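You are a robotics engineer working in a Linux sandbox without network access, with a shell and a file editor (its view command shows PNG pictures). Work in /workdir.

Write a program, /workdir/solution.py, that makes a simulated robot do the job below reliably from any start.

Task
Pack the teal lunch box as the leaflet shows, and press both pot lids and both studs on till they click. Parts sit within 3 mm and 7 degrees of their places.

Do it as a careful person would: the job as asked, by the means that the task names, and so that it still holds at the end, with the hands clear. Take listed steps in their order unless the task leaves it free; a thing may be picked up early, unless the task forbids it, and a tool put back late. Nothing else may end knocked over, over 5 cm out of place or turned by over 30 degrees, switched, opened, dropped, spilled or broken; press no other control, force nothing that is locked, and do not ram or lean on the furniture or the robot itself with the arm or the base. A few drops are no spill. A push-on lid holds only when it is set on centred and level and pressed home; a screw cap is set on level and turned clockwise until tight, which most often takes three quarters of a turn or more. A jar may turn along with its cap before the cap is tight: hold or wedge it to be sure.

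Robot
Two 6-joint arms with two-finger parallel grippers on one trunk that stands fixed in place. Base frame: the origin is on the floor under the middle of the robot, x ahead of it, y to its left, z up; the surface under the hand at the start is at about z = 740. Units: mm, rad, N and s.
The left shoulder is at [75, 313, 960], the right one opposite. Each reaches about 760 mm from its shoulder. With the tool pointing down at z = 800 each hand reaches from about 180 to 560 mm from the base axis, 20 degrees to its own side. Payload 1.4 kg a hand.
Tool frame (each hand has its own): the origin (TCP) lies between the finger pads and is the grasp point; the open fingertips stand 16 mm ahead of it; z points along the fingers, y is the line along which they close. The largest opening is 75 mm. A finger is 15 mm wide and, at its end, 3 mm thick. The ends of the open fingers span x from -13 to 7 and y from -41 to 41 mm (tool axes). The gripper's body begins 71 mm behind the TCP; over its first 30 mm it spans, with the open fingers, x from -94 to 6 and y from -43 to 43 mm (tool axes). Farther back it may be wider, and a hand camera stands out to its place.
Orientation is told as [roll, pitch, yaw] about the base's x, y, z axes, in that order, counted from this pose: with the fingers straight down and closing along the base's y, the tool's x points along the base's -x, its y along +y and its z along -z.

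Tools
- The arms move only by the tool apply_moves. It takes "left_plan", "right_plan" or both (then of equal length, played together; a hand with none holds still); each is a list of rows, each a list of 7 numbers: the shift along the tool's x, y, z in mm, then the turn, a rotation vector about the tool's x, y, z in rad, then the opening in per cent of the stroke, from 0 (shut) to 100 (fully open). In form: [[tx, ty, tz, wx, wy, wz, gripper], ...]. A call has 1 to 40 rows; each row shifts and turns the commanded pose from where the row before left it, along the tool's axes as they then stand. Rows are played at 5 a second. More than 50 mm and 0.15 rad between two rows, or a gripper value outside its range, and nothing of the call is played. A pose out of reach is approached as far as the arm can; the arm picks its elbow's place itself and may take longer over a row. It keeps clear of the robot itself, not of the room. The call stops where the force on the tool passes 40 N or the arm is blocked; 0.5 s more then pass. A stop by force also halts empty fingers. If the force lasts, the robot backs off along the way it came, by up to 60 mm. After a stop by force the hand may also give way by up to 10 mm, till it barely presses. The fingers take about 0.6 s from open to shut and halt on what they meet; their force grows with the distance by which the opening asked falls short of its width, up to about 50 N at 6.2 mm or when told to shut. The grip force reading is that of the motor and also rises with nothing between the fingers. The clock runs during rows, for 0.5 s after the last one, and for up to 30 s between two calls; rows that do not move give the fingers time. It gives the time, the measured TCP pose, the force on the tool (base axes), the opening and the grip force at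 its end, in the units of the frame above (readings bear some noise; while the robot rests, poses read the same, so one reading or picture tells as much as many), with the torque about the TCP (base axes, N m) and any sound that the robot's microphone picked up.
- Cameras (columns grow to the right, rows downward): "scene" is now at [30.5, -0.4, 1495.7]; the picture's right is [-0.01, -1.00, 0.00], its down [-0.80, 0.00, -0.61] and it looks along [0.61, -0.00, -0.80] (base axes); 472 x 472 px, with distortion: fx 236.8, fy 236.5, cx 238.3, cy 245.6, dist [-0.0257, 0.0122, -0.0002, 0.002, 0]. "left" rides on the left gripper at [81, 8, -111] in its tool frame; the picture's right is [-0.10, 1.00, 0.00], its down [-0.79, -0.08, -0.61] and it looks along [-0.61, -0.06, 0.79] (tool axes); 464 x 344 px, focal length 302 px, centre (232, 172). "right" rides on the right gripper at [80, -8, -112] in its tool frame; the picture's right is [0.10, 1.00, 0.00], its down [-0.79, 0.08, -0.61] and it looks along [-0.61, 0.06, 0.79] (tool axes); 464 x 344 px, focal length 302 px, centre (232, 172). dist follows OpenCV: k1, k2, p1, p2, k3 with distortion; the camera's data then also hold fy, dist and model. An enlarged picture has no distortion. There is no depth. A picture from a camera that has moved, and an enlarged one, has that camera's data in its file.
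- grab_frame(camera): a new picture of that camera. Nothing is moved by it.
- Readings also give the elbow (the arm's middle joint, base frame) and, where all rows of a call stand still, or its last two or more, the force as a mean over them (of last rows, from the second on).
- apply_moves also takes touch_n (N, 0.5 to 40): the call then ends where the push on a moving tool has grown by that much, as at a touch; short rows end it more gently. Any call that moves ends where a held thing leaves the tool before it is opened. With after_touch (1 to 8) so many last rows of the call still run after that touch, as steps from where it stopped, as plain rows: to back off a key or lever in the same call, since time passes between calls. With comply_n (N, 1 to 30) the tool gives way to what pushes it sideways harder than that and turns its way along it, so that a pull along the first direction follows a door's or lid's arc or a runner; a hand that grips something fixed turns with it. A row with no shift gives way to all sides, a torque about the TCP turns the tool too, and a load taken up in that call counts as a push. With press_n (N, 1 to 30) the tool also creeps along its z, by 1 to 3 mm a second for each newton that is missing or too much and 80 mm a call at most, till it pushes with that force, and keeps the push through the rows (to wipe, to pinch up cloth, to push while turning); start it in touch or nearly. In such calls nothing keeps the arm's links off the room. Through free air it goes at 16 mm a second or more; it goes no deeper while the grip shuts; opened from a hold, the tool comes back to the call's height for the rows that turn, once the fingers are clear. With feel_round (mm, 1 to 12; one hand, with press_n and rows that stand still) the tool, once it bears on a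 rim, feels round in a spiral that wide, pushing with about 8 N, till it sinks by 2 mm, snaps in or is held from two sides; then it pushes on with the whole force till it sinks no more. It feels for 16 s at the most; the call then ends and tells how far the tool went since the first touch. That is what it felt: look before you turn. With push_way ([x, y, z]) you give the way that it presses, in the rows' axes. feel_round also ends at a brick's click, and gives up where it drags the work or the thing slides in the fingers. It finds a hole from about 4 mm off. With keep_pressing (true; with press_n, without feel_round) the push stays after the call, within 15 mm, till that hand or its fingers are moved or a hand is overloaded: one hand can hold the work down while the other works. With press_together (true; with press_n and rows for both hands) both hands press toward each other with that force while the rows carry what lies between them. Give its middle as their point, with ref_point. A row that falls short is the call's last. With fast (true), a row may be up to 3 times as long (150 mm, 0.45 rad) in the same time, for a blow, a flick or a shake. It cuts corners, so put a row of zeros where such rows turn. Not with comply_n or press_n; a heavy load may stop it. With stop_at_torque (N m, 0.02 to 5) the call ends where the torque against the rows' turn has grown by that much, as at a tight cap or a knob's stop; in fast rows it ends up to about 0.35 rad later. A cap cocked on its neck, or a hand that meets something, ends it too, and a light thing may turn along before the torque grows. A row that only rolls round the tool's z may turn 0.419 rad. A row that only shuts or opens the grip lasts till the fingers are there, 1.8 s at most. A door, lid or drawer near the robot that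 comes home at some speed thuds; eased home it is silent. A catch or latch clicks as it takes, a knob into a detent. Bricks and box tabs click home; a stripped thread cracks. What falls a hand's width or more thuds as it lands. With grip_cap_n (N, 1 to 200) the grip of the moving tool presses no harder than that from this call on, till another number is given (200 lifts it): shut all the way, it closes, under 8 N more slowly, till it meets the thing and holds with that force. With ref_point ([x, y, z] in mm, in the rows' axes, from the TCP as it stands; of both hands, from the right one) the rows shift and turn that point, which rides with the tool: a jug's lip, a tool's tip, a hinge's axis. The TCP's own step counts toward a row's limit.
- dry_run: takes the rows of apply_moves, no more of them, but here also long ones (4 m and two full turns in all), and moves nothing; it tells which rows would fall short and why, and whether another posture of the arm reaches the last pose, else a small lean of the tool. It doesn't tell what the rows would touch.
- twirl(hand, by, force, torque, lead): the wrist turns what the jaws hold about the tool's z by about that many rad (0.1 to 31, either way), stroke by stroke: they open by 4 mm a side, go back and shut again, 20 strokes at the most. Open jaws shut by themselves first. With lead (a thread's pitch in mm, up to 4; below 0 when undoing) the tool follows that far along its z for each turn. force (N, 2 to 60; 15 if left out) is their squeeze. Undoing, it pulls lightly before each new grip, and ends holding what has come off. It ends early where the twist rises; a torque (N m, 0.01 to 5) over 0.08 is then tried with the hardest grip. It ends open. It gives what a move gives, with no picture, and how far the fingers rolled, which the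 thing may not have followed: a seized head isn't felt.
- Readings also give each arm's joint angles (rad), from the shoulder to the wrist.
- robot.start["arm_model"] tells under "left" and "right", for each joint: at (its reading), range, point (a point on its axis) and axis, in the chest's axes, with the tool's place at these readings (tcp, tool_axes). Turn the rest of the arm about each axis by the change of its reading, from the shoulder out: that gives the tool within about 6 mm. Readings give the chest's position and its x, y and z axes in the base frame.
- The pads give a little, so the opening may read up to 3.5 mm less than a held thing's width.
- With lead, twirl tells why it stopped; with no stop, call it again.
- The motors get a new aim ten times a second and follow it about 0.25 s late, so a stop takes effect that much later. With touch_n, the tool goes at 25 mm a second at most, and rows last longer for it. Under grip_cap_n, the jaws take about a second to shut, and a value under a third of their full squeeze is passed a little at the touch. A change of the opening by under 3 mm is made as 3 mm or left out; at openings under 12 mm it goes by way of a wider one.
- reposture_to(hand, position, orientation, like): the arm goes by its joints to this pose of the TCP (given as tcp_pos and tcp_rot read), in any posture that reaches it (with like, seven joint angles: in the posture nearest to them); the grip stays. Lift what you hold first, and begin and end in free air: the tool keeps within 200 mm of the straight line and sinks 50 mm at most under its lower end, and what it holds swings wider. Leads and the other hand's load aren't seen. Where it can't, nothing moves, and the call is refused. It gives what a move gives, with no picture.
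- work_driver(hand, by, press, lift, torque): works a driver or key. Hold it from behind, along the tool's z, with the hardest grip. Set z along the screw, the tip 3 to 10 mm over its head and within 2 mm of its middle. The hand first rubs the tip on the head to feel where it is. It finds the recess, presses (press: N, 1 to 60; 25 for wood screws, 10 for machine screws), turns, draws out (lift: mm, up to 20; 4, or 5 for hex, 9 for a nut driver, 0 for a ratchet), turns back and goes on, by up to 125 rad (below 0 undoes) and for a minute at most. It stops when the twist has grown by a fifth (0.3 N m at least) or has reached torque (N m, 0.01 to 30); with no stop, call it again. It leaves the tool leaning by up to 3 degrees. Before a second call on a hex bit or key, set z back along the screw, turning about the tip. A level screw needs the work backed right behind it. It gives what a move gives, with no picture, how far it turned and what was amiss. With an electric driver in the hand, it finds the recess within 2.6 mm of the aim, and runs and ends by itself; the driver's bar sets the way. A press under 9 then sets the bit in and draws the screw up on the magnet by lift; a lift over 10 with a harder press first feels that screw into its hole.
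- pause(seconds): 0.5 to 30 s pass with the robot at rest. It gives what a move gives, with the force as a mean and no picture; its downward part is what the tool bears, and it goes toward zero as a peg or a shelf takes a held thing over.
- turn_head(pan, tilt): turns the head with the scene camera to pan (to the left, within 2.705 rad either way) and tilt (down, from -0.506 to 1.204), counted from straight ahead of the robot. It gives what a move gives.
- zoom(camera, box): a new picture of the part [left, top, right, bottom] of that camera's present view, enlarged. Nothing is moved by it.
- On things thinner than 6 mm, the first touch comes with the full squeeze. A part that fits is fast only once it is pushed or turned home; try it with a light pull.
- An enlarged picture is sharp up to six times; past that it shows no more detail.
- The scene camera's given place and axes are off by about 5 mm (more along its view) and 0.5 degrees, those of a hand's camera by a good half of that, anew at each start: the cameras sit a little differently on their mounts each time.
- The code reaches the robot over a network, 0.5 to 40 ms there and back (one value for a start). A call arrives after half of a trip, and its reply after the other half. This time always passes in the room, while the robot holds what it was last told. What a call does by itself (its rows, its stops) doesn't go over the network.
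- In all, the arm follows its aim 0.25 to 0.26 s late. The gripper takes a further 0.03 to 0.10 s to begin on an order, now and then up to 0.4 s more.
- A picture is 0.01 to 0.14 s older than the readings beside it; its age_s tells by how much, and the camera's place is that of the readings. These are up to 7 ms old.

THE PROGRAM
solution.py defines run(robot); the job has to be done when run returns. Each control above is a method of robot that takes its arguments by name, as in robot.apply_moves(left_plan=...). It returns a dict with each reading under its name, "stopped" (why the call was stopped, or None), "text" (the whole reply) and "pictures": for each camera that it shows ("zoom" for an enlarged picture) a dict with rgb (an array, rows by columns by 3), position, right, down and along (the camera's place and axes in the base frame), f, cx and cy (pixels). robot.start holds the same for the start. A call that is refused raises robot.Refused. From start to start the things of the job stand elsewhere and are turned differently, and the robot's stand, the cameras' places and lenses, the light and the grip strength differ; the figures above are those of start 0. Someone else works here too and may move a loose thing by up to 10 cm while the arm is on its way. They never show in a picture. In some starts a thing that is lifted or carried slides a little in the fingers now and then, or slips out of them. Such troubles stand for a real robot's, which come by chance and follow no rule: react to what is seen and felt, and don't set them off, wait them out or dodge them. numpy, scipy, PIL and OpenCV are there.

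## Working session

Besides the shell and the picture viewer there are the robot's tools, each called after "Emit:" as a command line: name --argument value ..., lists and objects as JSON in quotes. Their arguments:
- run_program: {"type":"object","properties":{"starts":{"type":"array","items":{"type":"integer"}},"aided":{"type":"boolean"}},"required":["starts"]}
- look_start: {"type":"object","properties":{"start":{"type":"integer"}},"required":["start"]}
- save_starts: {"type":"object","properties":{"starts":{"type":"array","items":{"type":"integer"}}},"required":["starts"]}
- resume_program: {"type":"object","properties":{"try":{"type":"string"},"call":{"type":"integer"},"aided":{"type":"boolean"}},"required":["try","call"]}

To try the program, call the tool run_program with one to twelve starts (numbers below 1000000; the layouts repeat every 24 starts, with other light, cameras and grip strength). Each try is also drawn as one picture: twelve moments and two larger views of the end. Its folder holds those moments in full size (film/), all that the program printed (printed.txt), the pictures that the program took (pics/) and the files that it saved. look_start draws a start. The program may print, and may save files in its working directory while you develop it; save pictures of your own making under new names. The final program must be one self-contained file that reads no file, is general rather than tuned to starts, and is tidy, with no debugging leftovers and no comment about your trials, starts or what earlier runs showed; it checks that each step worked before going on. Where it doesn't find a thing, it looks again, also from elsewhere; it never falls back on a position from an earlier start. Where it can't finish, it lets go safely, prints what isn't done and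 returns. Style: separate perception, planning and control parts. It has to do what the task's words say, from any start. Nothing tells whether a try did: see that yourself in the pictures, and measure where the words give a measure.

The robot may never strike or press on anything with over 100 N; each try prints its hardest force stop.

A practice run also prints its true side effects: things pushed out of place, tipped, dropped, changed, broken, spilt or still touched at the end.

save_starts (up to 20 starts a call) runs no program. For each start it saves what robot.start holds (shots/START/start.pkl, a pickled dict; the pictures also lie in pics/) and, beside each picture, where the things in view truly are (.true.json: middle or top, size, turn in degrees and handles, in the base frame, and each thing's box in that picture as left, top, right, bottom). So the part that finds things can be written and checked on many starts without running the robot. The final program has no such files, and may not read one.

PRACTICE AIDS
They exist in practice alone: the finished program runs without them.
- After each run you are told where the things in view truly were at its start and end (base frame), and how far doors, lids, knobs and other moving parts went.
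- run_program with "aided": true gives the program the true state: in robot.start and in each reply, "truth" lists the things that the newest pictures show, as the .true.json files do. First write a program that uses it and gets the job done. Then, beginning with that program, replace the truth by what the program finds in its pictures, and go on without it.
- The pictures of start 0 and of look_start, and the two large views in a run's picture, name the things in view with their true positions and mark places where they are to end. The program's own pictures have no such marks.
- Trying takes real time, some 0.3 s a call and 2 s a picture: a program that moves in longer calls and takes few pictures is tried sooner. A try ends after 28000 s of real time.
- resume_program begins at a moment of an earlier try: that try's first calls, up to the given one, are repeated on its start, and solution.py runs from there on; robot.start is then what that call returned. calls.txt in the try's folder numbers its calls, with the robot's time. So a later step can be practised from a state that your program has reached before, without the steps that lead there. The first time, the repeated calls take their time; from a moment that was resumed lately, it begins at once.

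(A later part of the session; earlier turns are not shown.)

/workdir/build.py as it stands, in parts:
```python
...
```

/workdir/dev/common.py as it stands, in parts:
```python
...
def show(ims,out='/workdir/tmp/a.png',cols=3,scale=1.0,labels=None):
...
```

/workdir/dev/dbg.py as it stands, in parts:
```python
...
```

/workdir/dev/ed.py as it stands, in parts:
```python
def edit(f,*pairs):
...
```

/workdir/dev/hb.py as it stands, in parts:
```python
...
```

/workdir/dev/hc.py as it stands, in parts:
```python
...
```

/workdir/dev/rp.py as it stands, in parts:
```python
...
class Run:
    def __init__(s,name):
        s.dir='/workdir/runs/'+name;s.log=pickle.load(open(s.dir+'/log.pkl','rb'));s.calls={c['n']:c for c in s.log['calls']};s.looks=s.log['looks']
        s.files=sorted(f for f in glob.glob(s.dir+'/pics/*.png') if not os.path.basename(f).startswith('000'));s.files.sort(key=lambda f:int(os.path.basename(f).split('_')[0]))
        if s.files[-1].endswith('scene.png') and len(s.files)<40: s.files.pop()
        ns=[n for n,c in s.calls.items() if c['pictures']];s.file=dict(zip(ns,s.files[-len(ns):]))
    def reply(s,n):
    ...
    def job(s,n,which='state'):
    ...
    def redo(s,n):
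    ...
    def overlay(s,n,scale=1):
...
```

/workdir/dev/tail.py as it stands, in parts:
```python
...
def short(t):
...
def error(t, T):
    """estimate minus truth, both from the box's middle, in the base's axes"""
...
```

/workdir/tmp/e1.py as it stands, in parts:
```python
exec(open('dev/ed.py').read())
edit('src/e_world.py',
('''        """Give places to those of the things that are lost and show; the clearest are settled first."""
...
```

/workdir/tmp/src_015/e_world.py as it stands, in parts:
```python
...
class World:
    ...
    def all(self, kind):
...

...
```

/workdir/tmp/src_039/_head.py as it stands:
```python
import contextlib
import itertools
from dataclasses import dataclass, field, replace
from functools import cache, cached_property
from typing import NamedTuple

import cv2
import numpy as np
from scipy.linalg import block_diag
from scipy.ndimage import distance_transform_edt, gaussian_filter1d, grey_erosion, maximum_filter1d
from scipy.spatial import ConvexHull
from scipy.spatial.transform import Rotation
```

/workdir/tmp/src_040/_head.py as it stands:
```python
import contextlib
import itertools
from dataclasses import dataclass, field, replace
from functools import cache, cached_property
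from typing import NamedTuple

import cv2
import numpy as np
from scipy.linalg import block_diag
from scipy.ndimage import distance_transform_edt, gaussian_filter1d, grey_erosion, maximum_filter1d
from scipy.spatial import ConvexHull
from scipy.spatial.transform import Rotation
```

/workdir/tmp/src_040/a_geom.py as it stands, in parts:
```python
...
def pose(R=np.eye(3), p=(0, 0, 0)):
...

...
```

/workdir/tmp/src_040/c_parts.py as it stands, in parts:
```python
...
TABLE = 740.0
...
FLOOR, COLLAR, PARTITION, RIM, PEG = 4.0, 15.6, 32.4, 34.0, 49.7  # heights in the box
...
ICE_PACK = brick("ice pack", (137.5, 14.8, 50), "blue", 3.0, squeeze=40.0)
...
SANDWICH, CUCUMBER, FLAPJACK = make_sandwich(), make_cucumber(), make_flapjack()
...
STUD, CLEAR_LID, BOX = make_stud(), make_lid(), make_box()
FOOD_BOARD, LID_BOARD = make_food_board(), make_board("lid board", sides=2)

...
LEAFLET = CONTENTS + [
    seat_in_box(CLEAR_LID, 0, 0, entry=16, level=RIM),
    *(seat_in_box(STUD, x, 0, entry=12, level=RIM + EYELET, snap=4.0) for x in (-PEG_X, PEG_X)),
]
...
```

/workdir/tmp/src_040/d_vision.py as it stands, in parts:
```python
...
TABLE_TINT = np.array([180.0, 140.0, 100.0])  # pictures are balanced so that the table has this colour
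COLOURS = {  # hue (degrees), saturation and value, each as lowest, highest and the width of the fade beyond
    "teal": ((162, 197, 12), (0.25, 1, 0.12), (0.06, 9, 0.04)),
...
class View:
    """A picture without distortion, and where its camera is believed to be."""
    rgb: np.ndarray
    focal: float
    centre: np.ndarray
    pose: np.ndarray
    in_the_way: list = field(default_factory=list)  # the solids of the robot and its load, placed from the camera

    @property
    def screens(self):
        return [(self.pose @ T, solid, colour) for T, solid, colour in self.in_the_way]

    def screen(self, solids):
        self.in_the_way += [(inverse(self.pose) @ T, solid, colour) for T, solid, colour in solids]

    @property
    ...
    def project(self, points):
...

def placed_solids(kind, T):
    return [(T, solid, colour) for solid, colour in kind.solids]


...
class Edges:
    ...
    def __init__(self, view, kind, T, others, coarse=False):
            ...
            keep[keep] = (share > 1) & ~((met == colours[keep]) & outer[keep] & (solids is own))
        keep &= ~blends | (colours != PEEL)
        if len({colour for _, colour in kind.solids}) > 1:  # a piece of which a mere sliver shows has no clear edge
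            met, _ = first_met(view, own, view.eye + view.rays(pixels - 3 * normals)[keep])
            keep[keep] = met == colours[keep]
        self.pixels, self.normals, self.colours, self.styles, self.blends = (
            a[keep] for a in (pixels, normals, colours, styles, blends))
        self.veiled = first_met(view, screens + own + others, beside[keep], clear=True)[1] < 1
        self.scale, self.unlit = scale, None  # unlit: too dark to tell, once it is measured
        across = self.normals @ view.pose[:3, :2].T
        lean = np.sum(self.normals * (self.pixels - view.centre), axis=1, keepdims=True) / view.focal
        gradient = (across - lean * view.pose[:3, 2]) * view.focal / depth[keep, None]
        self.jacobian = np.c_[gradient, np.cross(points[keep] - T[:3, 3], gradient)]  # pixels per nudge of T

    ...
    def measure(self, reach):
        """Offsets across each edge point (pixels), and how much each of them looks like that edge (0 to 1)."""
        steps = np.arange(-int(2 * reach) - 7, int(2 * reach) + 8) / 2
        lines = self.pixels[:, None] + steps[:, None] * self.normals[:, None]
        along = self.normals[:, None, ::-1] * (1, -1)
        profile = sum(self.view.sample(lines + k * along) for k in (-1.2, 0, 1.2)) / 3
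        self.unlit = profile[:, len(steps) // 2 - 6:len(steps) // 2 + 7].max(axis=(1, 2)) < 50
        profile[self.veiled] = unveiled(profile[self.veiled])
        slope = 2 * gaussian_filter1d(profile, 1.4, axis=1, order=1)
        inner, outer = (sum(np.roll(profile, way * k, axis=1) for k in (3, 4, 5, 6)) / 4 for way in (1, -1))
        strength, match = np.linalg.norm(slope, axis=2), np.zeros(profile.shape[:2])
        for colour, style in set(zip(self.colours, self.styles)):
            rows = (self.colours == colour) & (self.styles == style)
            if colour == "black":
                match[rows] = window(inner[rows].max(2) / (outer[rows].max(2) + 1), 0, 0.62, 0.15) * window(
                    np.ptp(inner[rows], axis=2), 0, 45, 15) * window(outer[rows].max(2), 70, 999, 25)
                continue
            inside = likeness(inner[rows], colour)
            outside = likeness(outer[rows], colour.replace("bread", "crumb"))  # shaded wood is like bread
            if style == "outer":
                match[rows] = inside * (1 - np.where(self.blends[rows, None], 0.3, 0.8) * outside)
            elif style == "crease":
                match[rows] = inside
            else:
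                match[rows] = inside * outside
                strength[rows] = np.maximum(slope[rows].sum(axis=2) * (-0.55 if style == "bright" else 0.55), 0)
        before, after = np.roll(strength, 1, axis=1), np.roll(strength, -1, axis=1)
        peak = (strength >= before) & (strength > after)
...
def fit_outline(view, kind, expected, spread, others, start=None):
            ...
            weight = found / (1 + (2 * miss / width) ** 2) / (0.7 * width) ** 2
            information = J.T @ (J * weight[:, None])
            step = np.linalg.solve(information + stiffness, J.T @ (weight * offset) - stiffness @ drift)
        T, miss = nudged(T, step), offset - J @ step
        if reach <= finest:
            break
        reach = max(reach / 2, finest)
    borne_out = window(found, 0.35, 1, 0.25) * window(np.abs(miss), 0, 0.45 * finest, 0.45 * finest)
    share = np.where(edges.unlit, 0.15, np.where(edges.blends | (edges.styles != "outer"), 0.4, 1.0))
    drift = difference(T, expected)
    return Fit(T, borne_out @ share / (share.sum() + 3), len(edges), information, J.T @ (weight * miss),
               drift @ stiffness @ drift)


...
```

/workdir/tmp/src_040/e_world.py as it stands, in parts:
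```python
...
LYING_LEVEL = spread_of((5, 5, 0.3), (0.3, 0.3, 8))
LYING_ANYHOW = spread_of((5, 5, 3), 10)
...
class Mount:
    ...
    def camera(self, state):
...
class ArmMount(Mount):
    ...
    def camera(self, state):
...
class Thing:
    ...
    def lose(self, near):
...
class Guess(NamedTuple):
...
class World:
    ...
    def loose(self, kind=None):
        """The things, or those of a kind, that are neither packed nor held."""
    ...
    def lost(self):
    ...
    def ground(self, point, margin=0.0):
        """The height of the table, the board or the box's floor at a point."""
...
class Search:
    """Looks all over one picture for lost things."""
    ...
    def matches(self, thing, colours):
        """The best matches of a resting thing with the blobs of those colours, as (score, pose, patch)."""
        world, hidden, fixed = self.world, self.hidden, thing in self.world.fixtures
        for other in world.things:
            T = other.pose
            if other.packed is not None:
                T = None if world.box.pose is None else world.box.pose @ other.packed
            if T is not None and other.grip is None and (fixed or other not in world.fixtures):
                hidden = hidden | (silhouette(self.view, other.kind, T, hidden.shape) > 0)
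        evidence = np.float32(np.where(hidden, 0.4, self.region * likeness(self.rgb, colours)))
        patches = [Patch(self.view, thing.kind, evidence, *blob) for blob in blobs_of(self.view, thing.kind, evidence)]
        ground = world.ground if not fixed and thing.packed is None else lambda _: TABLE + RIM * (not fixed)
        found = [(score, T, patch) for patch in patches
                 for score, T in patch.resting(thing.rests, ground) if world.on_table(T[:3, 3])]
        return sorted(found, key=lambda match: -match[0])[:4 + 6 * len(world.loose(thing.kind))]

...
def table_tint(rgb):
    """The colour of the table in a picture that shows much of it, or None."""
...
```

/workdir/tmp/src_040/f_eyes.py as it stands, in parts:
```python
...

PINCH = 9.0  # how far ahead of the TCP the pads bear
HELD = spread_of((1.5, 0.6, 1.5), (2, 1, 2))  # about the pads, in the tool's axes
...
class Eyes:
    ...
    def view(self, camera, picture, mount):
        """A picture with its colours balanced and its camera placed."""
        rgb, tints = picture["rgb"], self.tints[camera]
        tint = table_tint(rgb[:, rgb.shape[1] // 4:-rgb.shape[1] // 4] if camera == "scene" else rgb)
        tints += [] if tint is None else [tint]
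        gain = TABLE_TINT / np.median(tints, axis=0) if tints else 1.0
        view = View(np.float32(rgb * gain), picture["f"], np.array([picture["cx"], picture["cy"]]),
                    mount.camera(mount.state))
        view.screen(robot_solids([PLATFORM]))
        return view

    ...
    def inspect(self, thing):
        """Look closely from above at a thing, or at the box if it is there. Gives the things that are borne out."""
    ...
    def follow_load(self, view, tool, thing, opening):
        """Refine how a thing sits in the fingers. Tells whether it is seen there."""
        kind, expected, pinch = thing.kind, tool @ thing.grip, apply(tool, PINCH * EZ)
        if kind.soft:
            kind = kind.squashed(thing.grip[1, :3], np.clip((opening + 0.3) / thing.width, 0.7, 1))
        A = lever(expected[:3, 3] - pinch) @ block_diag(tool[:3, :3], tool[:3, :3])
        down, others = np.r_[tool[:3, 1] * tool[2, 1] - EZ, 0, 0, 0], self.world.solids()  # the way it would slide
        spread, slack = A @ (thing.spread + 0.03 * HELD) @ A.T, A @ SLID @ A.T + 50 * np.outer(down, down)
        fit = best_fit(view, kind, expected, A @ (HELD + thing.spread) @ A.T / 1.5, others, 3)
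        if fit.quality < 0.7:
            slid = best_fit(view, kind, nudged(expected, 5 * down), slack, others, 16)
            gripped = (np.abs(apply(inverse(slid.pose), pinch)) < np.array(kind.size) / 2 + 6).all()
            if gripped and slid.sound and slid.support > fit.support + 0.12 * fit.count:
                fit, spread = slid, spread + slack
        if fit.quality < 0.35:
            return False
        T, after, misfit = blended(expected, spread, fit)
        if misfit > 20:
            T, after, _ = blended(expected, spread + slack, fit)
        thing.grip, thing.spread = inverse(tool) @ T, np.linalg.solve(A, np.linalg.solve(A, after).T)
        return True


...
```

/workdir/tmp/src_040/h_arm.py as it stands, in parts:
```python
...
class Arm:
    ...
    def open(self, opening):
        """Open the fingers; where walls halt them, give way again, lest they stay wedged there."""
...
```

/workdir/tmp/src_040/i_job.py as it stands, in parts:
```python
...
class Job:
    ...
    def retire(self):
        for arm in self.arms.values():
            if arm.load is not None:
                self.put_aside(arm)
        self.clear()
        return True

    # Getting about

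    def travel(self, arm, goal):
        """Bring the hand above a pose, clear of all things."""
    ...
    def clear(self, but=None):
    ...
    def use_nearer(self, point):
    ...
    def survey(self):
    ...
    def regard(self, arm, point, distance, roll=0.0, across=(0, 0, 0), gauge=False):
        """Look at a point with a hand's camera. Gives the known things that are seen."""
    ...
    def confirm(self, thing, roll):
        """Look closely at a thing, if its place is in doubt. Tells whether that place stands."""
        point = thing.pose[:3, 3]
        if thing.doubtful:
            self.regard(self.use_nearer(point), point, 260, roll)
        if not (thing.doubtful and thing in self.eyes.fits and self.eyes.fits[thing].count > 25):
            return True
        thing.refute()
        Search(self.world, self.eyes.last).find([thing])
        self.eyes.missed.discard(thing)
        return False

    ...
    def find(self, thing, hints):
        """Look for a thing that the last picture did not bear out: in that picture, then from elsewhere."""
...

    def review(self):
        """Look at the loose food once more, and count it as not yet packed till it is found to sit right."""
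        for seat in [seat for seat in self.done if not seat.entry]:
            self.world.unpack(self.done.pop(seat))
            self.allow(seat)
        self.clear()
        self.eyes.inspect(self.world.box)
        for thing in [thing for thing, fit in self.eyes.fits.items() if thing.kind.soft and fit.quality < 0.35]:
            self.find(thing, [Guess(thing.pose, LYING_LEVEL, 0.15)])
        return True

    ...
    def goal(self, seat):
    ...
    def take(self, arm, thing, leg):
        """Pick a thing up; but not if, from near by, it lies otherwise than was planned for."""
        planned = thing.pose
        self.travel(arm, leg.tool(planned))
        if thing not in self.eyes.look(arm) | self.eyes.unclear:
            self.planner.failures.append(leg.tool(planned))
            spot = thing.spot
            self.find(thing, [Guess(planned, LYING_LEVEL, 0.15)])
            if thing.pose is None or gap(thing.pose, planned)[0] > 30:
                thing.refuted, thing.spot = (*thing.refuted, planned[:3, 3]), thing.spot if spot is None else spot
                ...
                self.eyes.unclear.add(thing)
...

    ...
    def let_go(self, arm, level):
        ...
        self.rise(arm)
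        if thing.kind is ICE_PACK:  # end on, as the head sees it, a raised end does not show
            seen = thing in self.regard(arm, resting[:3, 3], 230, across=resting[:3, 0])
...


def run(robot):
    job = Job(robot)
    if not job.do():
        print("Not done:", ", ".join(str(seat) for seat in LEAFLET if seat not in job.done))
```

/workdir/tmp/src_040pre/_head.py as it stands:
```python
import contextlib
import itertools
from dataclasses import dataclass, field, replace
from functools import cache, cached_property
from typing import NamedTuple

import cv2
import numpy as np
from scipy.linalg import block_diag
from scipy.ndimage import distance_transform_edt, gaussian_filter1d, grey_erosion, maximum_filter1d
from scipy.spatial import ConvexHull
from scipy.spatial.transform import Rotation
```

```bash
cd /workdir; export OMP_NUM_THREADS=1; python3 - <<'E'
exec(open('dev/ed.py').read())
edit('src/d_vision.py',
('''COLOURS = {  # hue''','''BRIGHTEST = 260.0  # then no channel of a thing's colour is above this, though a camera may cut it off far lower
OVERFLOWS = np.float32([(1, 0.6, 0), (0.5, 0.3, 0), (0, 0, 1)])  # shares of that lack, in warm colours and in blue
COLOURS = {  # hue'''),
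('''    pose: np.ndarray
    in_the_way''','''    pose: np.ndarray
    ceiling: np.ndarray = np.inf  # the colour at which its channels are cut off
    in_the_way'''),
('''

def placed_solids''','''
    def likeness(self, rgb, colours, pick=np.maximum):
        """The best (or worst) likeness of colours in this picture, as a channel that is cut off may be brighter."""
        match, lack = likeness(rgb, colours), (rgb > 0.97 * self.ceiling) * np.maximum(BRIGHTEST - self.ceiling, 0)
        cut = lack.any(axis=-1)
        if cut.any():
            match[cut] = pick.reduce([match[cut], *likeness(rgb[cut] + lack[cut] * OVERFLOWS[:, None], colours)])
        return match


def placed_solids'''),
('''            inside = likeness(inner[rows], colour)
            outside = likeness(outer[rows], colour.replace("bread", "crumb"))  # shaded wood is like bread
''','''            beyond = colour.replace("bread", "crumb")  # shaded wood is like bread
            inside = self.view.likeness(inner[rows], colour)
            outside = self.view.likeness(outer[rows], beyond, np.minimum if style == "outer" else np.maximum)
'''),
('''        self.unlit = profile[:, len(steps) // 2 - 6:len(steps) // 2 + 7].max(axis=(1, 2)) < 50
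''','''        near = profile[:, len(steps) // 2 - 6:len(steps) // 2 + 7]
        self.blank = (near < 50).all(axis=(1, 2)) | (near > 0.97 * self.view.ceiling).all(axis=(1, 2))
'''),
('''self.scale, self.unlit = scale, None  # unlit: too dark to tell, once it is measured''','''self.scale, self.blank = scale, None  # blank: too dark or too bright to tell, once it is measured'''),
('edges.unlit','edges.blank'))
edit('src/e_world.py',('self.region * likeness(self.rgb, colours)','self.region * self.view.likeness(self.rgb, colours)'))
edit('src/f_eyes.py',('''                    mount.camera(mount.state))
        view.screen(robot''','''                    mount.camera(mount.state), np.float32(255 * gain))
        view.screen(robot'''))
E
grep -n "unlit\|View(" src/*.py dev/dbg.py dev/tail.py | cut -c1-160; cd dev; time (python3 hb.py b 040_start134 040_start141 034_start71 & python3 hb.py b 039_start126 040_start137 040_start131; wait); python3 hc.py a b 040_start134 040_start141 034_start71 039_start126 040_start137 040_start131
```

```text
src/f_eyes.py:29:        view = View(np.float32(rgb * gain), picture["f"], np.array([picture["cx"], picture["cy"]]),
src/f_eyes.py:38:        self.overview = View(picture["rgb"], picture["f"], centre, given_pose(picture))
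src/f_eyes.py:133:        alone = View(view.rgb, view.focal, view.centre, mount.eye)
dev/tail.py:54:    if S.get('over'): j.eyes.overview = View(np.zeros(S['over'][0], np.uint8), *S['over'][1:])
040_start134 cheese(5) 38>72 lo5>0; cucumber(13) 57>68 lo2>0 e0.2>0.4; flapjack(6) 51>69 lo1>0 e0.1>0.1; food board(57) 56>60 lo14>11; held ice pack(14) 44>86 lo4>0 e2.3>1.8; held sandwich(5) 70>72 lo0>0 e1.4>1.0; ice pack(18) 44>74 lo5>1 e4.6>3.1; lunch box(51) 64>67 lo10>0; red pot lid(5) 88>88 lo0>0 e0.8>0.9; sandwich(14) 29>59 lo11>2 e1.5>1.0; yellow pot(9) 30>51 lo7>1
040_start141 
034_start71 held cucumber(3) 64>67 lo0>0 e1.1>1.1; red pot lid(6) 74>75 lo1>1 e0.9>0.9
039_start126 flapjack(7) 66>69 lo0>0 e0.7>0.7; food board(43) 57>59 lo14>13; held clear lid(5) 80>80 lo0>0 e1.9>1.5; held cucumber(3) 84>84 lo0>0 e1.1>1.3; held flapjack(3) 68>71 lo0>0 e0.8>0.8; red pot(4) 77>79 lo0>0
040_start137 yellow pot(8) 56>58 lo0>0
040_start131 
real	2m6.512s
user	3m46.125s
sys	0m0.593s
```

```bash
cd /workdir; export OMP_NUM_THREADS=1; python3 - <<'E'
exec(open('dev/ed.py').read())
edit('src/i_job.py',
('''        self.clear()
        self.eyes.survey()
''','''        self.clear()
        self.eyes.survey()
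        for thing in self.world.loose(ICE_PACK):
            if thing.pose is not None and self.world.ground(thing.pose[:3, 3]) == TABLE + FLOOR:
                self.check(self.use_nearer(thing.pose[:3, 3]), thing, thing.pose)
'''),
(('''        if thing.kind is ICE_PACK:  # end on''','''

def run(robot)'''),'''        self.check(arm, thing, left_at)
'''),
('''    def review(self):''','''    def check(self, arm, thing, left_at):
        """See whether a thing that was left in some pose has come to rest as is believed, or else how it lies."""
        resting = thing.pose
        if thing.kind is ICE_PACK:  # end on, as the head sees it, a raised end does not show
            seen = thing in self.regard(arm, resting[:3, 3], 230, across=resting[:3, 0])
        else:
            self.clear()
            seen = thing in self.eyes.inspect(thing)
        if not (thing.clicked or seen and (thing.kind.soft or self.eyes.fits[thing].quality > 0.68)):
            self.find(thing, [Guess(resting, LYING_LEVEL, 0.15), Guess(left_at, LYING_ANYHOW, 0.05)])

    def review(self):'''))
E
tail -22 src/i_job.py; cd dev; python3 - <<'E'
from rp import *
A=pickle.load(open('../tmp/hb_b_040_start134.pkl','rb'))
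print([(k,round(v[2])) for k,v in A.items() if v[2]<55 and v[0] not in('food board','lunch box','lid board')])
R=Run('040_start134')
for n in (317,373,375):
    j,v=R.redo(n);t=j.world.loose(ICE_PACK)[0];q=j.eyes.fits[t].quality if t in j.eyes.fits else None
    rest=j.goal(LEAFLET[3]);t.lose(rest);Search(j.world,v,hints=[Guess(rest,LYING_LEVEL,.15),Guess(rest,LYING_ANYHOW,.05)]).find([t]);print(n,q,t.pose is not None and error(t,t.pose))
for n in (36,38,40,42,79,401,445,458):
    j,v=R.redo(n);L=j.world.lost()+[t for t in j.eyes.fits if t.kind.soft or 'pot' in t.kind.name and j.eyes.fits[t].count>25]
    for t in L: t.pose=None
    Search(j.world,v).find(L);print(n,[(short(t),error(t,t.pose)) for t in L if t.pose is not None],[short(t) for t in L if t.pose is None])
E
```

```text
        for tolerance in (0.8, 0.9, 1.0, 1.2, 1.5):
            self.eyes.look(arm, grip=False)
            if arm.miss(target(1.5), 0.2) < tolerance:
                break
            arm.hop(target(1.5), free=arm.height(target()) > 1.0)
        return True

    def let_go(self, arm, level):
        """Open the fingers, rise, and see how the thing lies; its origin should be at that level."""
        thing = arm.load
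        left_at = arm.pose @ thing.grip
        resting = raised(levelled(left_at), level - left_at[2, 3])
        thing.pose, thing.spread, thing.grip, arm.load = resting, LET_GO, None, None
        arm.open(self.planner.opening(arm.pose, thing.width, thing, least=4))
        self.rise(arm)
        self.check(arm, thing, left_at)


def run(robot):
    job = Job(robot)
    if not job.do():
        print("Not done:", ", ".join(str(seat) for seat in LEAFLET if seat not in job.done))
[((36, 'san1'), 13), ((36, 'redpot'), 46), ((36, 'yelpot'), 55), ((42, 'san1'), 43), ((79, 'san0'), 40), ((127, 'yelpot'), 45), ((138, 'yelpot'), 44), ((160, 'yelpot'), 52), ((232, 'redpot'), 32), ((234, 'redpot'), 34), ((373, 'icepac'), 23), ((377, 'icepac'), 52), ((489, 'fla'), 43), ((491, 'yelpot'), 30), ((491, 'san0'), 54)]
317 0.7817129215754968  ERR[ 0.1 -1.3  0.3] tilt 0/0
373 0.23333333333333334  ERR[ -6.3 -10.  -10.6] tilt 16/13
375 None  ERR[  0.5  -7.9 -14.7] tilt 5/13
36 [('che', ' ERR[ -41.  -287.2   10.2] tilt 0/0'), ('redpot', ' ERR[ 0.8  1.4 -0. ] tilt 0/0'), ('yelpot', ' ERR[0.3 0.1 0.1] tilt 0/0')] ['san1']
38 [('redpot', ' ERR[0.9 0.8 0.3] tilt 0/0'), ('yelpot', ' ERR[ 0.1 -0.6  0.2] tilt 0/0'), ('fla', ' ERR[-0.9  2.3  3. ] tilt 5/0')] []
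40 [('san0', ' ERR[-0.1  0.1  0.5] tilt 0/0')] ['yelpot']
42 [('yelpot', ' ERR[-2.  -2.4  0.2] tilt 0/0'), ('che', ' ERR[-0.5 -1.   0.1] tilt 0/0')] ['san0', 'san1']
79 [('yelpot', ' ERR[ 0.2  0.  -2.2] tilt 3/0')] ['san0']
401 [('san0', ' ERR[-0.6  0.7  0.9] tilt 0/0')] ['san1', 'cuc']
445 [('san0', ' ERR[0.5 1.1 0.8] tilt 1/0')] ['san1']
458 [] ['san1']
```

```bash
cd /workdir/dev; export OMP_NUM_THREADS=1; python3 - <<'E'
from rp import *
R=Run('040_start134');ims=[]
for n in (42,79,458):
    im=R.overlay(n,3);j=R.job(n);raw=cv2.resize(R.reply(n)['pictures'].popitem()[1]['rgb'],None,fx=3,fy=3,interpolation=cv2.INTER_CUBIC)
    j,v=R.redo(n);t=min((t for t in j.eyes.fits if t.kind is SANDWICH),key=lambda t:np.linalg.norm(t.pose[:2,3]-(414,392)));u,w=(v.project(t.pose[:3,3])[0]*3).astype(int)
    print(n,j.eyes.fits[t].quality,j.eyes.fits[t].count,error(t,t.pose))
    ims+=[(raw[w-200:w+200,u-220:u+220],im[w-200:w+200,u-220:u+220])]
show([a for a,b in ims]+[b for a,b in ims],cols=3)
E
```

```text
42 0.43258567086631283 155  ERR[0.2 0.  0. ] tilt 0/0
79 0.40330556096286757 154  ERR[-0.1  0.3  0.1] tilt 0/0
458 0.596333559244812 157  ERR[-1.8  0.7  2.1] tilt 21/19
```

View /workdir/tmp/a.png

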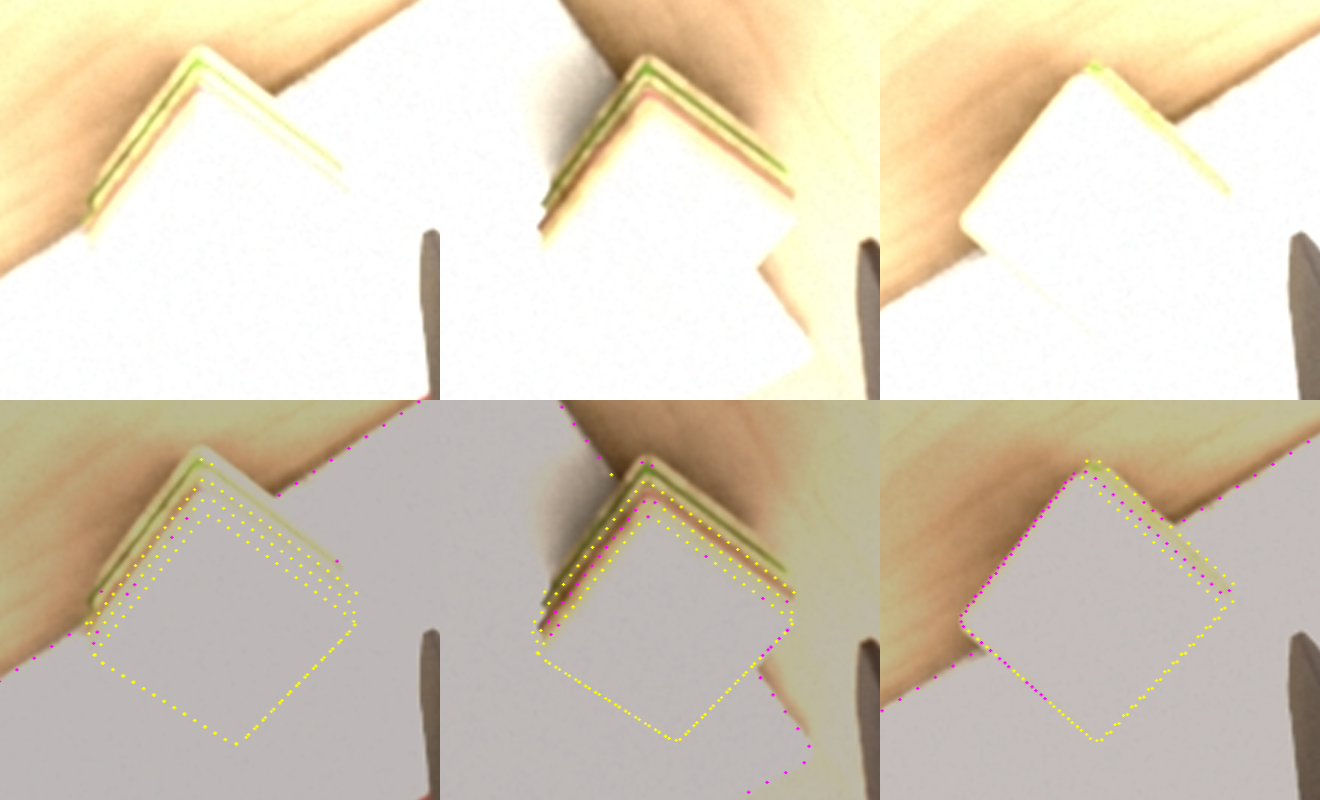

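```bash
cd /workdir; grep -h -B3 "REFUTED" runs/03[5-9]_*/trace.txt runs/040_*/trace.txt | grep -v search | awk '/confirm/{c=$2; p=$3" "$4" "$5} /look#/{for(i=1;i<=NF;i++) if(index($i,c":")==1) q=$i} /REFUTED/{print c,p,q,"->",$3,$4,$5}' | sort | uniq -c; grep -c "TROUBLE\|REFUTED\|SCOUT" runs/040_*/trace.txt; for r in 131 137 140; do dev/sum.sh 040_start$r | sed 's/{search[^}]*}//g; s/{SCOUT[^}]*}//g' | cut -c1-1500; done
```

```text
      1 san0 [259. 65. 763.] san0:23n202 -> None  
      1 san0 [414. 392. 773.] san0:20n204 -> [510. 600. 767.]
      1 san0 [414. 392. 773.] san0:23n154 -> None  
      1 san1 [405. 391. 773.] san1:20n157 -> None  
      1 san1 [414. 392. 773.] san1:25n155 -> None  
      1 yelpot [500. 340. 771.] yelpot:42n125 -> [500. 339. 769.]
      1 yelpot [502. 288. 771.] yelpot:45n125 -> [503. 288. 769.]
      1 yelpot [502. 289. 771.] yelpot:46n125 -> [503. 288. 768.]
      1 yelpot [539. 393. 771.] yelpot:45n125 -> [539. 393. 769.]
      1 yelpot [547. 300. 760.] yelpot:23n98 -> None  
runs/040_start130/trace.txt:0
runs/040_start131/trace.txt:0
runs/040_start133/trace.txt:0
runs/040_start134/trace.txt:14
runs/040_start137/trace.txt:1
runs/040_start140/trace.txt:0
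runs/040_start141/trace.txt:0
runs/040_start142/trace.txt:0
#### 040_start131
  ## 0 divider @36: l w60 L16 X X ok(-0.2,0.7) ## 1 divider @72: l w60 L21 ok(-0.8,0.6) ## 2 divider @101: l w60 L28 X X X X ok(0.7,0.2) ## 3 ice pack @149: l w15 L15 s12/0 ok(0.1,-0.6) ## 4 sandwich @178: l w52 L15  ok(-1.5,-0.2) ## 5 sandwich @210: l w52 L5  ok(1.8,-0.1) ## 6 cheese @241: r w48 L37 s4/0  OFF(-3.1,0.9) ## 6 cheese @275: l w48 L7  ok(0.5,0.6) ## 7 cucumber @297: l w35 L22  ok(-0.1,1.1) ## 8 flapjack @323: l w48 L30  ok(0.1,0.9) ## 9 red pot @345: l w52 L22  ## 9 red pot @347: l w52 L22 ok(-0.4,0.6) ## 10 yellow pot @374: l w52 L30 slid#394[1.4,0.2,2.1,-0.0,4.5,0.0] ok(0.2,0.9) ## 11 red pot lid @407: r w58 L0 snapF15 ok(0.2,-0.1) ## 12 yellow pot lid @436: r w58 L15 snapF8 ok(-1.0,-1.2) ## review: | fla [-0.   0.8] | cuc [-0.2  1.2] | san0 [-1.6 -0.1] | san1 [1.3 0. ] | che [0.3 0.6] ## 13 clear lid @465: r w69 L23 ok(-0.5,-0.0) ## 14 stud @492: l w20 L30  snapF20 ok(-0.3,0.5) ## 15 stud @524: r w20 L0  snapF15 ok(0.1,-0.1) {time 683.8 cpu 94}
#### 040_start137
  ## 0 divider @42: l w60 L4 X X X X ok(-0.2,0.6) ## 1 divider @87: l w60 L27 ok(-0.6,0.1,a1.6) ## 2 divider @113: l w60 L20 ok(-0.5,-0.3,a1.7) ## 3 ice pack @139: l w15 L16 ok(1.1,-0.1) ## 4 sandwich @168: l w52 L15  ok(-0.4,0.5) ## 5 sandwich @193: l w52 L22  ok(-0.8,-0.6) ## 6 cheese @213: l w32 L15 VIA  ## 6 cheese @230: r w48 L7  ok(0.9,0.6) ## 7 cucumber @250: l w35 L22  ok(-0.4,-0.3) ## 8 flapjack @276: l w48 L30  ok(0.8,1.4) ## 9 red pot @299: r w52 L23 ok(0.5,0.7) ## 10 yellow pot @324: l w52 L38  ## 10 yellow pot @326: l w52 L37 ok(-0.3,-0.6) ## 11 red pot lid @354: r w58 L0 snapF20 ok(0.3,-1.1) ## 12 yellow pot lid @380: r w58 L0 snapF9 ok(-0.0,-0.2) ## review: | fla [0.8 1.4] | cuc [-0.5 -0.2] | san0 [-0.7 -0.7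] | san1 [-0.3  0.5] | che [0.8 0.6] ## 13 clear lid @405: r w13 L15 {TROUBLE the lunch box is not where it was} {RECOVERED clelid held} ## 13 clear lid @429: ok(0.4,-0.4) ## 14 stud @444: r w20 L30  snapF17 ok(0.1,-0.0) ## 15 stud @475: r w20 L37 VIA  slid#484[0.4,0.2,1.8,-0.4,5.8,0.4] {stopover [320.   2. 750.] HANDOVER w20 cost16.1} ## 15 stud @499:   ## 15 stud @509: r w20 L0  snapF16 ok(0.6,0.1) {time 770.0 cpu 160}
#### 040_start140
  ## 0 divider @40: l w60 L13 ok(-0.7,0.6) ## 1 divider @67: l w60 L20 X X ok(-0.7,0.1) ## 2 divider @103: l w60 L29 ok(-0.6,0.6) ## 3 ice pack @130:  ## 3 ice pack @148: l w50 L38 s4/-20 VIA slid#158[-5.3,0.3,5.5,2.1,-0.9,4.7] {stopover [ 280. -141.  747.] HANDOVER w15 cost11.0} ## 3 ice pack @174: ok(-2.4,-0.4) ## 4 sandwich @191: l w52 L7  OFF(2.7,-0.6) ## 4 sandwich @213: l w52 L1  ok(1.8,-0.6) ## 5 sandwich @240: l w52 L8  ok(-0.4,0.9) ## 6 cheese @264: l w48 L7  OFF(-2.2,1.2) ## 6 cheese @292: l w48 L7 s-4/0  ok(0.1,0.4) ## 7 cucumber @322: l w35 L15  ok(-0.9,-0.1) ## 8 flapjack @343: l w48 L22  ok(-1.1,0.7) ## 9 red pot @374: l w52 L15 ok(-0.1,1.0) ## 10 yellow pot @398: l w52 L30  ## 10 yellow pot @400: l w52 L30 ok(-0.7,-0.2) ## 11 red pot lid @424: r w58 L8 snapF12 ok(0.4,-0.3) ## 12 yellow pot lid @451: r w58 L30 snapF14 ok(0.2,0.2) ## review: | fla [-1.1  0.8] | cuc [-0.9  0. ] | san0 [ 2.  -0.7] | san1 [-0.4  1. ] | che [0.  0.4] ## 13 clear lid @482: r w69 L38 ok(-0.0,-0.6) ## 14 stud @510: l w20 L1  snapF16 ok(-0.0,0.0) ## 15 stud @537: r w20 L30  snapF12 ok(-0.1,0.3) {time 746.9 cpu 135}
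```

```bash
cd /workdir; python3 - <<'E'
exec(open('dev/ed.py').read())
edit('src/i_job.py',
('''        if not (thing.doubtful and thing in self.eyes.fits and self.eyes.fits[thing].count > 25):
            return True
''','''        fit = self.eyes.fits.get(thing)
        if not (thing.doubtful and fit and fit.count > 25 and fit.quality < FAINT):
            return True
'''),
('''            spot = thing.spot
            self.find(thing, [Guess(planned, LYING_LEVEL, 0.15)])
''','''            spot, fit = thing.spot, self.eyes.fits.get(thing)
            self.find(thing, [Guess(planned, LYING_LEVEL, 0.15)])
            if thing.pose is None and fit and fit.quality >= FAINT:
                thing.pose, thing.spot = planned, spot
'''),
('thing.kind.soft and fit.quality < 0.35]','thing.kind.soft and fit.quality < FAINT]'))
edit('src/f_eyes.py',('''PINCH = 9.0''','''FAINT = 0.35  # the least quality of a fit that speaks for a thing's being there
PINCH = 9.0'''),('if fit.quality < 0.35:','if fit.quality < FAINT:'))
E
awk 'length>120' src/*.py; grep -n "TROUBLE" -B6 runs/040_start137/trace.txt | cut -c1-200
```

```text
200-== 13 clear lid @405 t=523.2
201-  take clelid right at [ 522. -347.  800.] w13 lean15 skew0/0 cost0.7 
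202-  look#407 r cam0.8/0.2 clelid:92 lidboa:60d2
203-   #411 534.5s {'grip_cap_n': 45.0} w 13.6 g 37.0 F [2.0, -0.6, 1.7]  
204-  look#415 r held[True 86 [-0.6  0.1 -0.3 -0.1  0.1  0. ]] cam0.0/0.0 lidboa:42n61 ERR[2.8 0.1 1.1] tilt 0/0
205-  look#417 r held[True 87 [-0.1  0.   0.1  0.   0.   0. ]] cam0.0/0.0 lunbox:39n250 fooboa:36n48 ERR[-0.5 -0.   0.7] tilt 0/0
206:  TROUBLE the lunch box is not where it was
```

Emit:
save_starts --starts '[144,145,146,147,148,149,150,151,152,153,154,155,156,157,158,159,160,161,162,163]'

```text
shots/144: start.pkl, pics/000_scene.true.json, pics/000_right.true.json, pics/000_left.true.json
shots/145: start.pkl, pics/000_scene.true.json, pics/000_right.true.json, pics/000_left.true.json
shots/146: start.pkl, pics/000_scene.true.json, pics/000_right.true.json, pics/000_left.true.json
shots/147: start.pkl, pics/000_scene.true.json, pics/000_right.true.json, pics/000_left.true.json
shots/148: start.pkl, pics/000_scene.true.json, pics/000_right.true.json, pics/000_left.true.json
shots/149: start.pkl, pics/000_scene.true.json, pics/000_right.true.json, pics/000_left.true.json
shots/150: start.pkl, pics/000_scene.true.json, pics/000_right.true.json, pics/000_left.true.json
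shots/151: start.pkl, pics/000_scene.true.json, pics/000_right.true.json, pics/000_left.true.json
shots/152: start.pkl, pics/000_scene.true.json, pics/000_right.true.json, pics/000_left.true.json
shots/153: start.pkl, pics/000_scene.true.json, pics/000_right.true.json, pics/000_left.true.json
shots/154: start.pkl, pics/000_scene.true.json, pics/000_right.true.json, pics/000_left.true.json
shots/155: start.pkl, pics/000_scene.true.json, pics/000_right.true.json, pics/000_left.true.json
shots/156: start.pkl, pics/000_scene.true.json, pics/000_right.true.json, pics/000_left.true.json
shots/157: start.pkl, pics/000_scene.true.json, pics/000_right.true.json, pics/000_left.true.json
shots/158: start.pkl, pics/000_scene.true.json, pics/000_right.true.json, pics/000_left.true.json
shots/159: start.pkl, pics/000_scene.true.json, pics/000_right.true.json, pics/000_left.true.json
shots/160: start.pkl, pics/000_scene.true.json, pics/000_right.true.json, pics/000_left.true.json
shots/161: start.pkl, pics/000_scene.true.json, pics/000_right.true.json, pics/000_left.true.json
shots/162: start.pkl, pics/000_scene.true.json, pics/000_right.true.json, pics/000_left.true.json
shots/163: start.pkl, pics/000_scene.true.json, pics/000_right.true.json, pics/000_left.true.json
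```

Emit:
save_starts --starts '[164,165,166,167,168,169,170,171,172,173,174,175,176,177,178,179,180,181,182,183]'

```text
shots/164: start.pkl, pics/000_scene.true.json, pics/000_right.true.json, pics/000_left.true.json
shots/165: start.pkl, pics/000_scene.true.json, pics/000_right.true.json, pics/000_left.true.json
shots/166: start.pkl, pics/000_scene.true.json, pics/000_right.true.json, pics/000_left.true.json
shots/167: start.pkl, pics/000_scene.true.json, pics/000_right.true.json, pics/000_left.true.json
shots/168: start.pkl, pics/000_scene.true.json, pics/000_right.true.json, pics/000_left.true.json
shots/169: start.pkl, pics/000_scene.true.json, pics/000_right.true.json, pics/000_left.true.json
shots/170: start.pkl, pics/000_scene.true.json, pics/000_right.true.json, pics/000_left.true.json
shots/171: start.pkl, pics/000_scene.true.json, pics/000_right.true.json, pics/000_left.true.json
shots/172: start.pkl, pics/000_scene.true.json, pics/000_right.true.json, pics/000_left.true.json
shots/173: start.pkl, pics/000_scene.true.json, pics/000_right.true.json, pics/000_left.true.json
shots/174: start.pkl, pics/000_scene.true.json, pics/000_right.true.json, pics/000_left.true.json
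shots/175: start.pkl, pics/000_scene.true.json, pics/000_right.true.json, pics/000_left.true.json
shots/176: start.pkl, pics/000_scene.true.json, pics/000_right.true.json, pics/000_left.true.json
shots/177: start.pkl, pics/000_scene.true.json, pics/000_right.true.json, pics/000_left.true.json
shots/178: start.pkl, pics/000_scene.true.json, pics/000_right.true.json, pics/000_left.true.json
shots/179: start.pkl, pics/000_scene.true.json, pics/000_right.true.json, pics/000_left.true.json
shots/180: start.pkl, pics/000_scene.true.json, pics/000_right.true.json, pics/000_left.true.json
shots/181: start.pkl, pics/000_scene.true.json, pics/000_right.true.json, pics/000_left.true.json
shots/182: start.pkl, pics/000_scene.true.json, pics/000_right.true.json, pics/000_left.true.json
shots/183: start.pkl, pics/000_scene.true.json, pics/000_right.true.json, pics/000_left.true.json
```

```bash
cd /workdir/dev; export OMP_NUM_THREADS=1; cat > ex2.py <<'E'
from rp import *
rows=[]
for k in list(range(144,184))+['040_start134','040_start140','039_start126','039_start121']:
    d=f'../shots/{k}/pics' if isinstance(k,int) else f'../runs/{k}/pics';out=[]
    for cam in ('scene','left','right'):
        f=f'{d}/000_{cam}.png'
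        if not os.path.exists(f): out.append(None);continue
        p=cv2.imread(f)[:,:,::-1];t=table_tint(p[:,118:-118] if cam=='scene' else p)
        out.append((np.zeros(3) if t is None else t,(p.max(2)>=250).mean(),p))
    if None not in out: rows.append((k,out));print(k,' | '.join('%3d %.2f %.2f c%2d'%(t[0],t[1]/(t[0]+1e-9),t[2]/(t[0]+1e-9),c*100) for t,c,_ in out))
pickle.dump(rows,open('../tmp/ex2.pkl','wb'))
E
python3 ex2.py
```

```text
144 152 0.80 0.57 c 0 | 169 0.77 0.55 c 0 | 167 0.82 0.59 c 0
145 180 0.83 0.63 c 1 | 198 0.82 0.62 c 8 | 207 0.82 0.62 c 0
146 182 0.77 0.58 c 0 | 168 0.79 0.60 c 4 | 171 0.82 0.66 c 0
147 194 0.78 0.52 c 2 | 197 0.78 0.54 c 0 | 202 0.75 0.49 c 8
148 165 0.83 0.64 c 0 | 172 0.83 0.66 c 0 | 171 0.85 0.70 c 0
149 135 0.75 0.48 c 0 | 151 0.77 0.56 c 0 | 176 0.77 0.56 c 5
150 159 0.73 0.52 c 0 | 157 0.78 0.54 c 0 | 151 0.80 0.59 c 0
151 175 0.78 0.55 c 0 | 182 0.77 0.53 c 0 | 174 0.79 0.57 c 0
152 164 0.74 0.49 c 0 | 194 0.77 0.54 c 0 | 155 0.77 0.52 c 0
153 185 0.81 0.58 c 1 | 197 0.78 0.57 c 3 | 189 0.77 0.54 c 0
154 163 0.82 0.56 c 3 | 159 0.78 0.52 c 6 | 169 0.79 0.54 c 0
155 155 0.79 0.58 c 0 | 163 0.79 0.58 c 0 | 197 0.79 0.57 c 0
156 157 0.75 0.45 c 5 | 169 0.76 0.52 c 0 | 166 0.77 0.49 c 0
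157 197 0.78 0.58 c 3 | 175 0.78 0.57 c15 | 192 0.81 0.61 c 0
158 178 0.79 0.56 c 0 | 246 0.79 0.61 c36 | 228 0.80 0.60 c13
159 150 0.79 0.56 c 0 | 169 0.81 0.56 c 7 | 169 0.82 0.59 c 0
160 198 0.80 0.59 c 0 | 186 0.82 0.61 c 0 | 189 0.83 0.61 c 0
161 132 0.72 0.43 c 0 | 147 0.73 0.49 c 0 | 117 0.73 0.44 c 0
162 144 0.83 0.61 c 1 | 155 0.83 0.65 c 0 | 205 0.82 0.62 c 7
163 217 0.85 0.64 c14 | 214 0.79 0.59 c 4 | 229 0.78 0.58 c10
164 178 0.78 0.53 c 2 | 177 0.77 0.54 c 0 | 208 0.79 0.55 c 0
165 187 0.76 0.54 c 2 | 196 0.82 0.62 c 0 | 251 0.80 0.59 c41
166 158 0.83 0.59 c 0 | 174 0.78 0.56 c 0 | 174 0.82 0.57 c 1
167 156 0.79 0.59 c 0 | 164 0.77 0.59 c 6 | 222 0.82 0.65 c11
168 142 0.79 0.57 c 0 | 173 0.87 0.68 c 0 | 174 0.80 0.60 c 0
169 184 0.76 0.54 c 0 | 213 0.77 0.55 c12 | 210 0.80 0.59 c 5
170 170 0.75 0.51 c 3 | 139 0.81 0.56 c 0 | 150 0.78 0.55 c 0
171 136 0.75 0.48 c 0 | 147 0.73 0.50 c 0 | 102 0.71 0.43 c 0
172 161 0.78 0.55 c 1 | 177 0.80 0.60 c 4 | 169 0.82 0.62 c 0
173 170 0.82 0.60 c 0 | 223 0.81 0.62 c19 | 218 0.81 0.60 c 7
174 169 0.83 0.63 c 8 | 198 0.82 0.63 c 0 | 183 0.87 0.69 c 0
175 195 0.73 0.48 c 5 | 187 0.76 0.53 c 4 | 189 0.78 0.55 c 2
176 180 0.79 0.57 c 1 | 144 0.83 0.61 c 0 | 170 0.81 0.59 c 0
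177 172 0.78 0.55 c 0 | 213 0.81 0.61 c 0 | 234 0.81 0.62 c12
178 176 0.76 0.52 c 0 | 146 0.76 0.51 c 0 | 172 0.77 0.53 c 0
179 172 0.77 0.58 c 1 | 176 0.80 0.61 c10 | 179 0.81 0.63 c 0
180 157 0.76 0.52 c 0 | 188 0.78 0.57 c 0 | 144 0.80 0.57 c 0
181 226 0.70 0.47 c13 | 217 0.76 0.54 c 3 | 214 0.79 0.57 c 2
182 153 0.80 0.55 c 1 | 186 0.78 0.58 c 6 | 147 0.84 0.63 c 0
183 162 0.76 0.49 c 2 | 140 0.79 0.52 c 0 | 162 0.83 0.59 c 0
040_start134 157 0.78 0.55 c 0 | 251 0.80 0.60 c49 | 165 0.80 0.59 c 0
040_start140 153 0.81 0.61 c 0 |  97 0.79 0.59 c 0 | 170 0.83 0.62 c 0
039_start126 222 0.77 0.56 c 6 | 200 0.78 0.56 c 1 | 244 0.80 0.59 c25
039_start121 132 0.79 0.49 c 0 | 180 0.77 0.53 c 0 | 143 0.75 0.46 c 0
```

```bash
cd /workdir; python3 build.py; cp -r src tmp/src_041
```

```text
2879 lines
```

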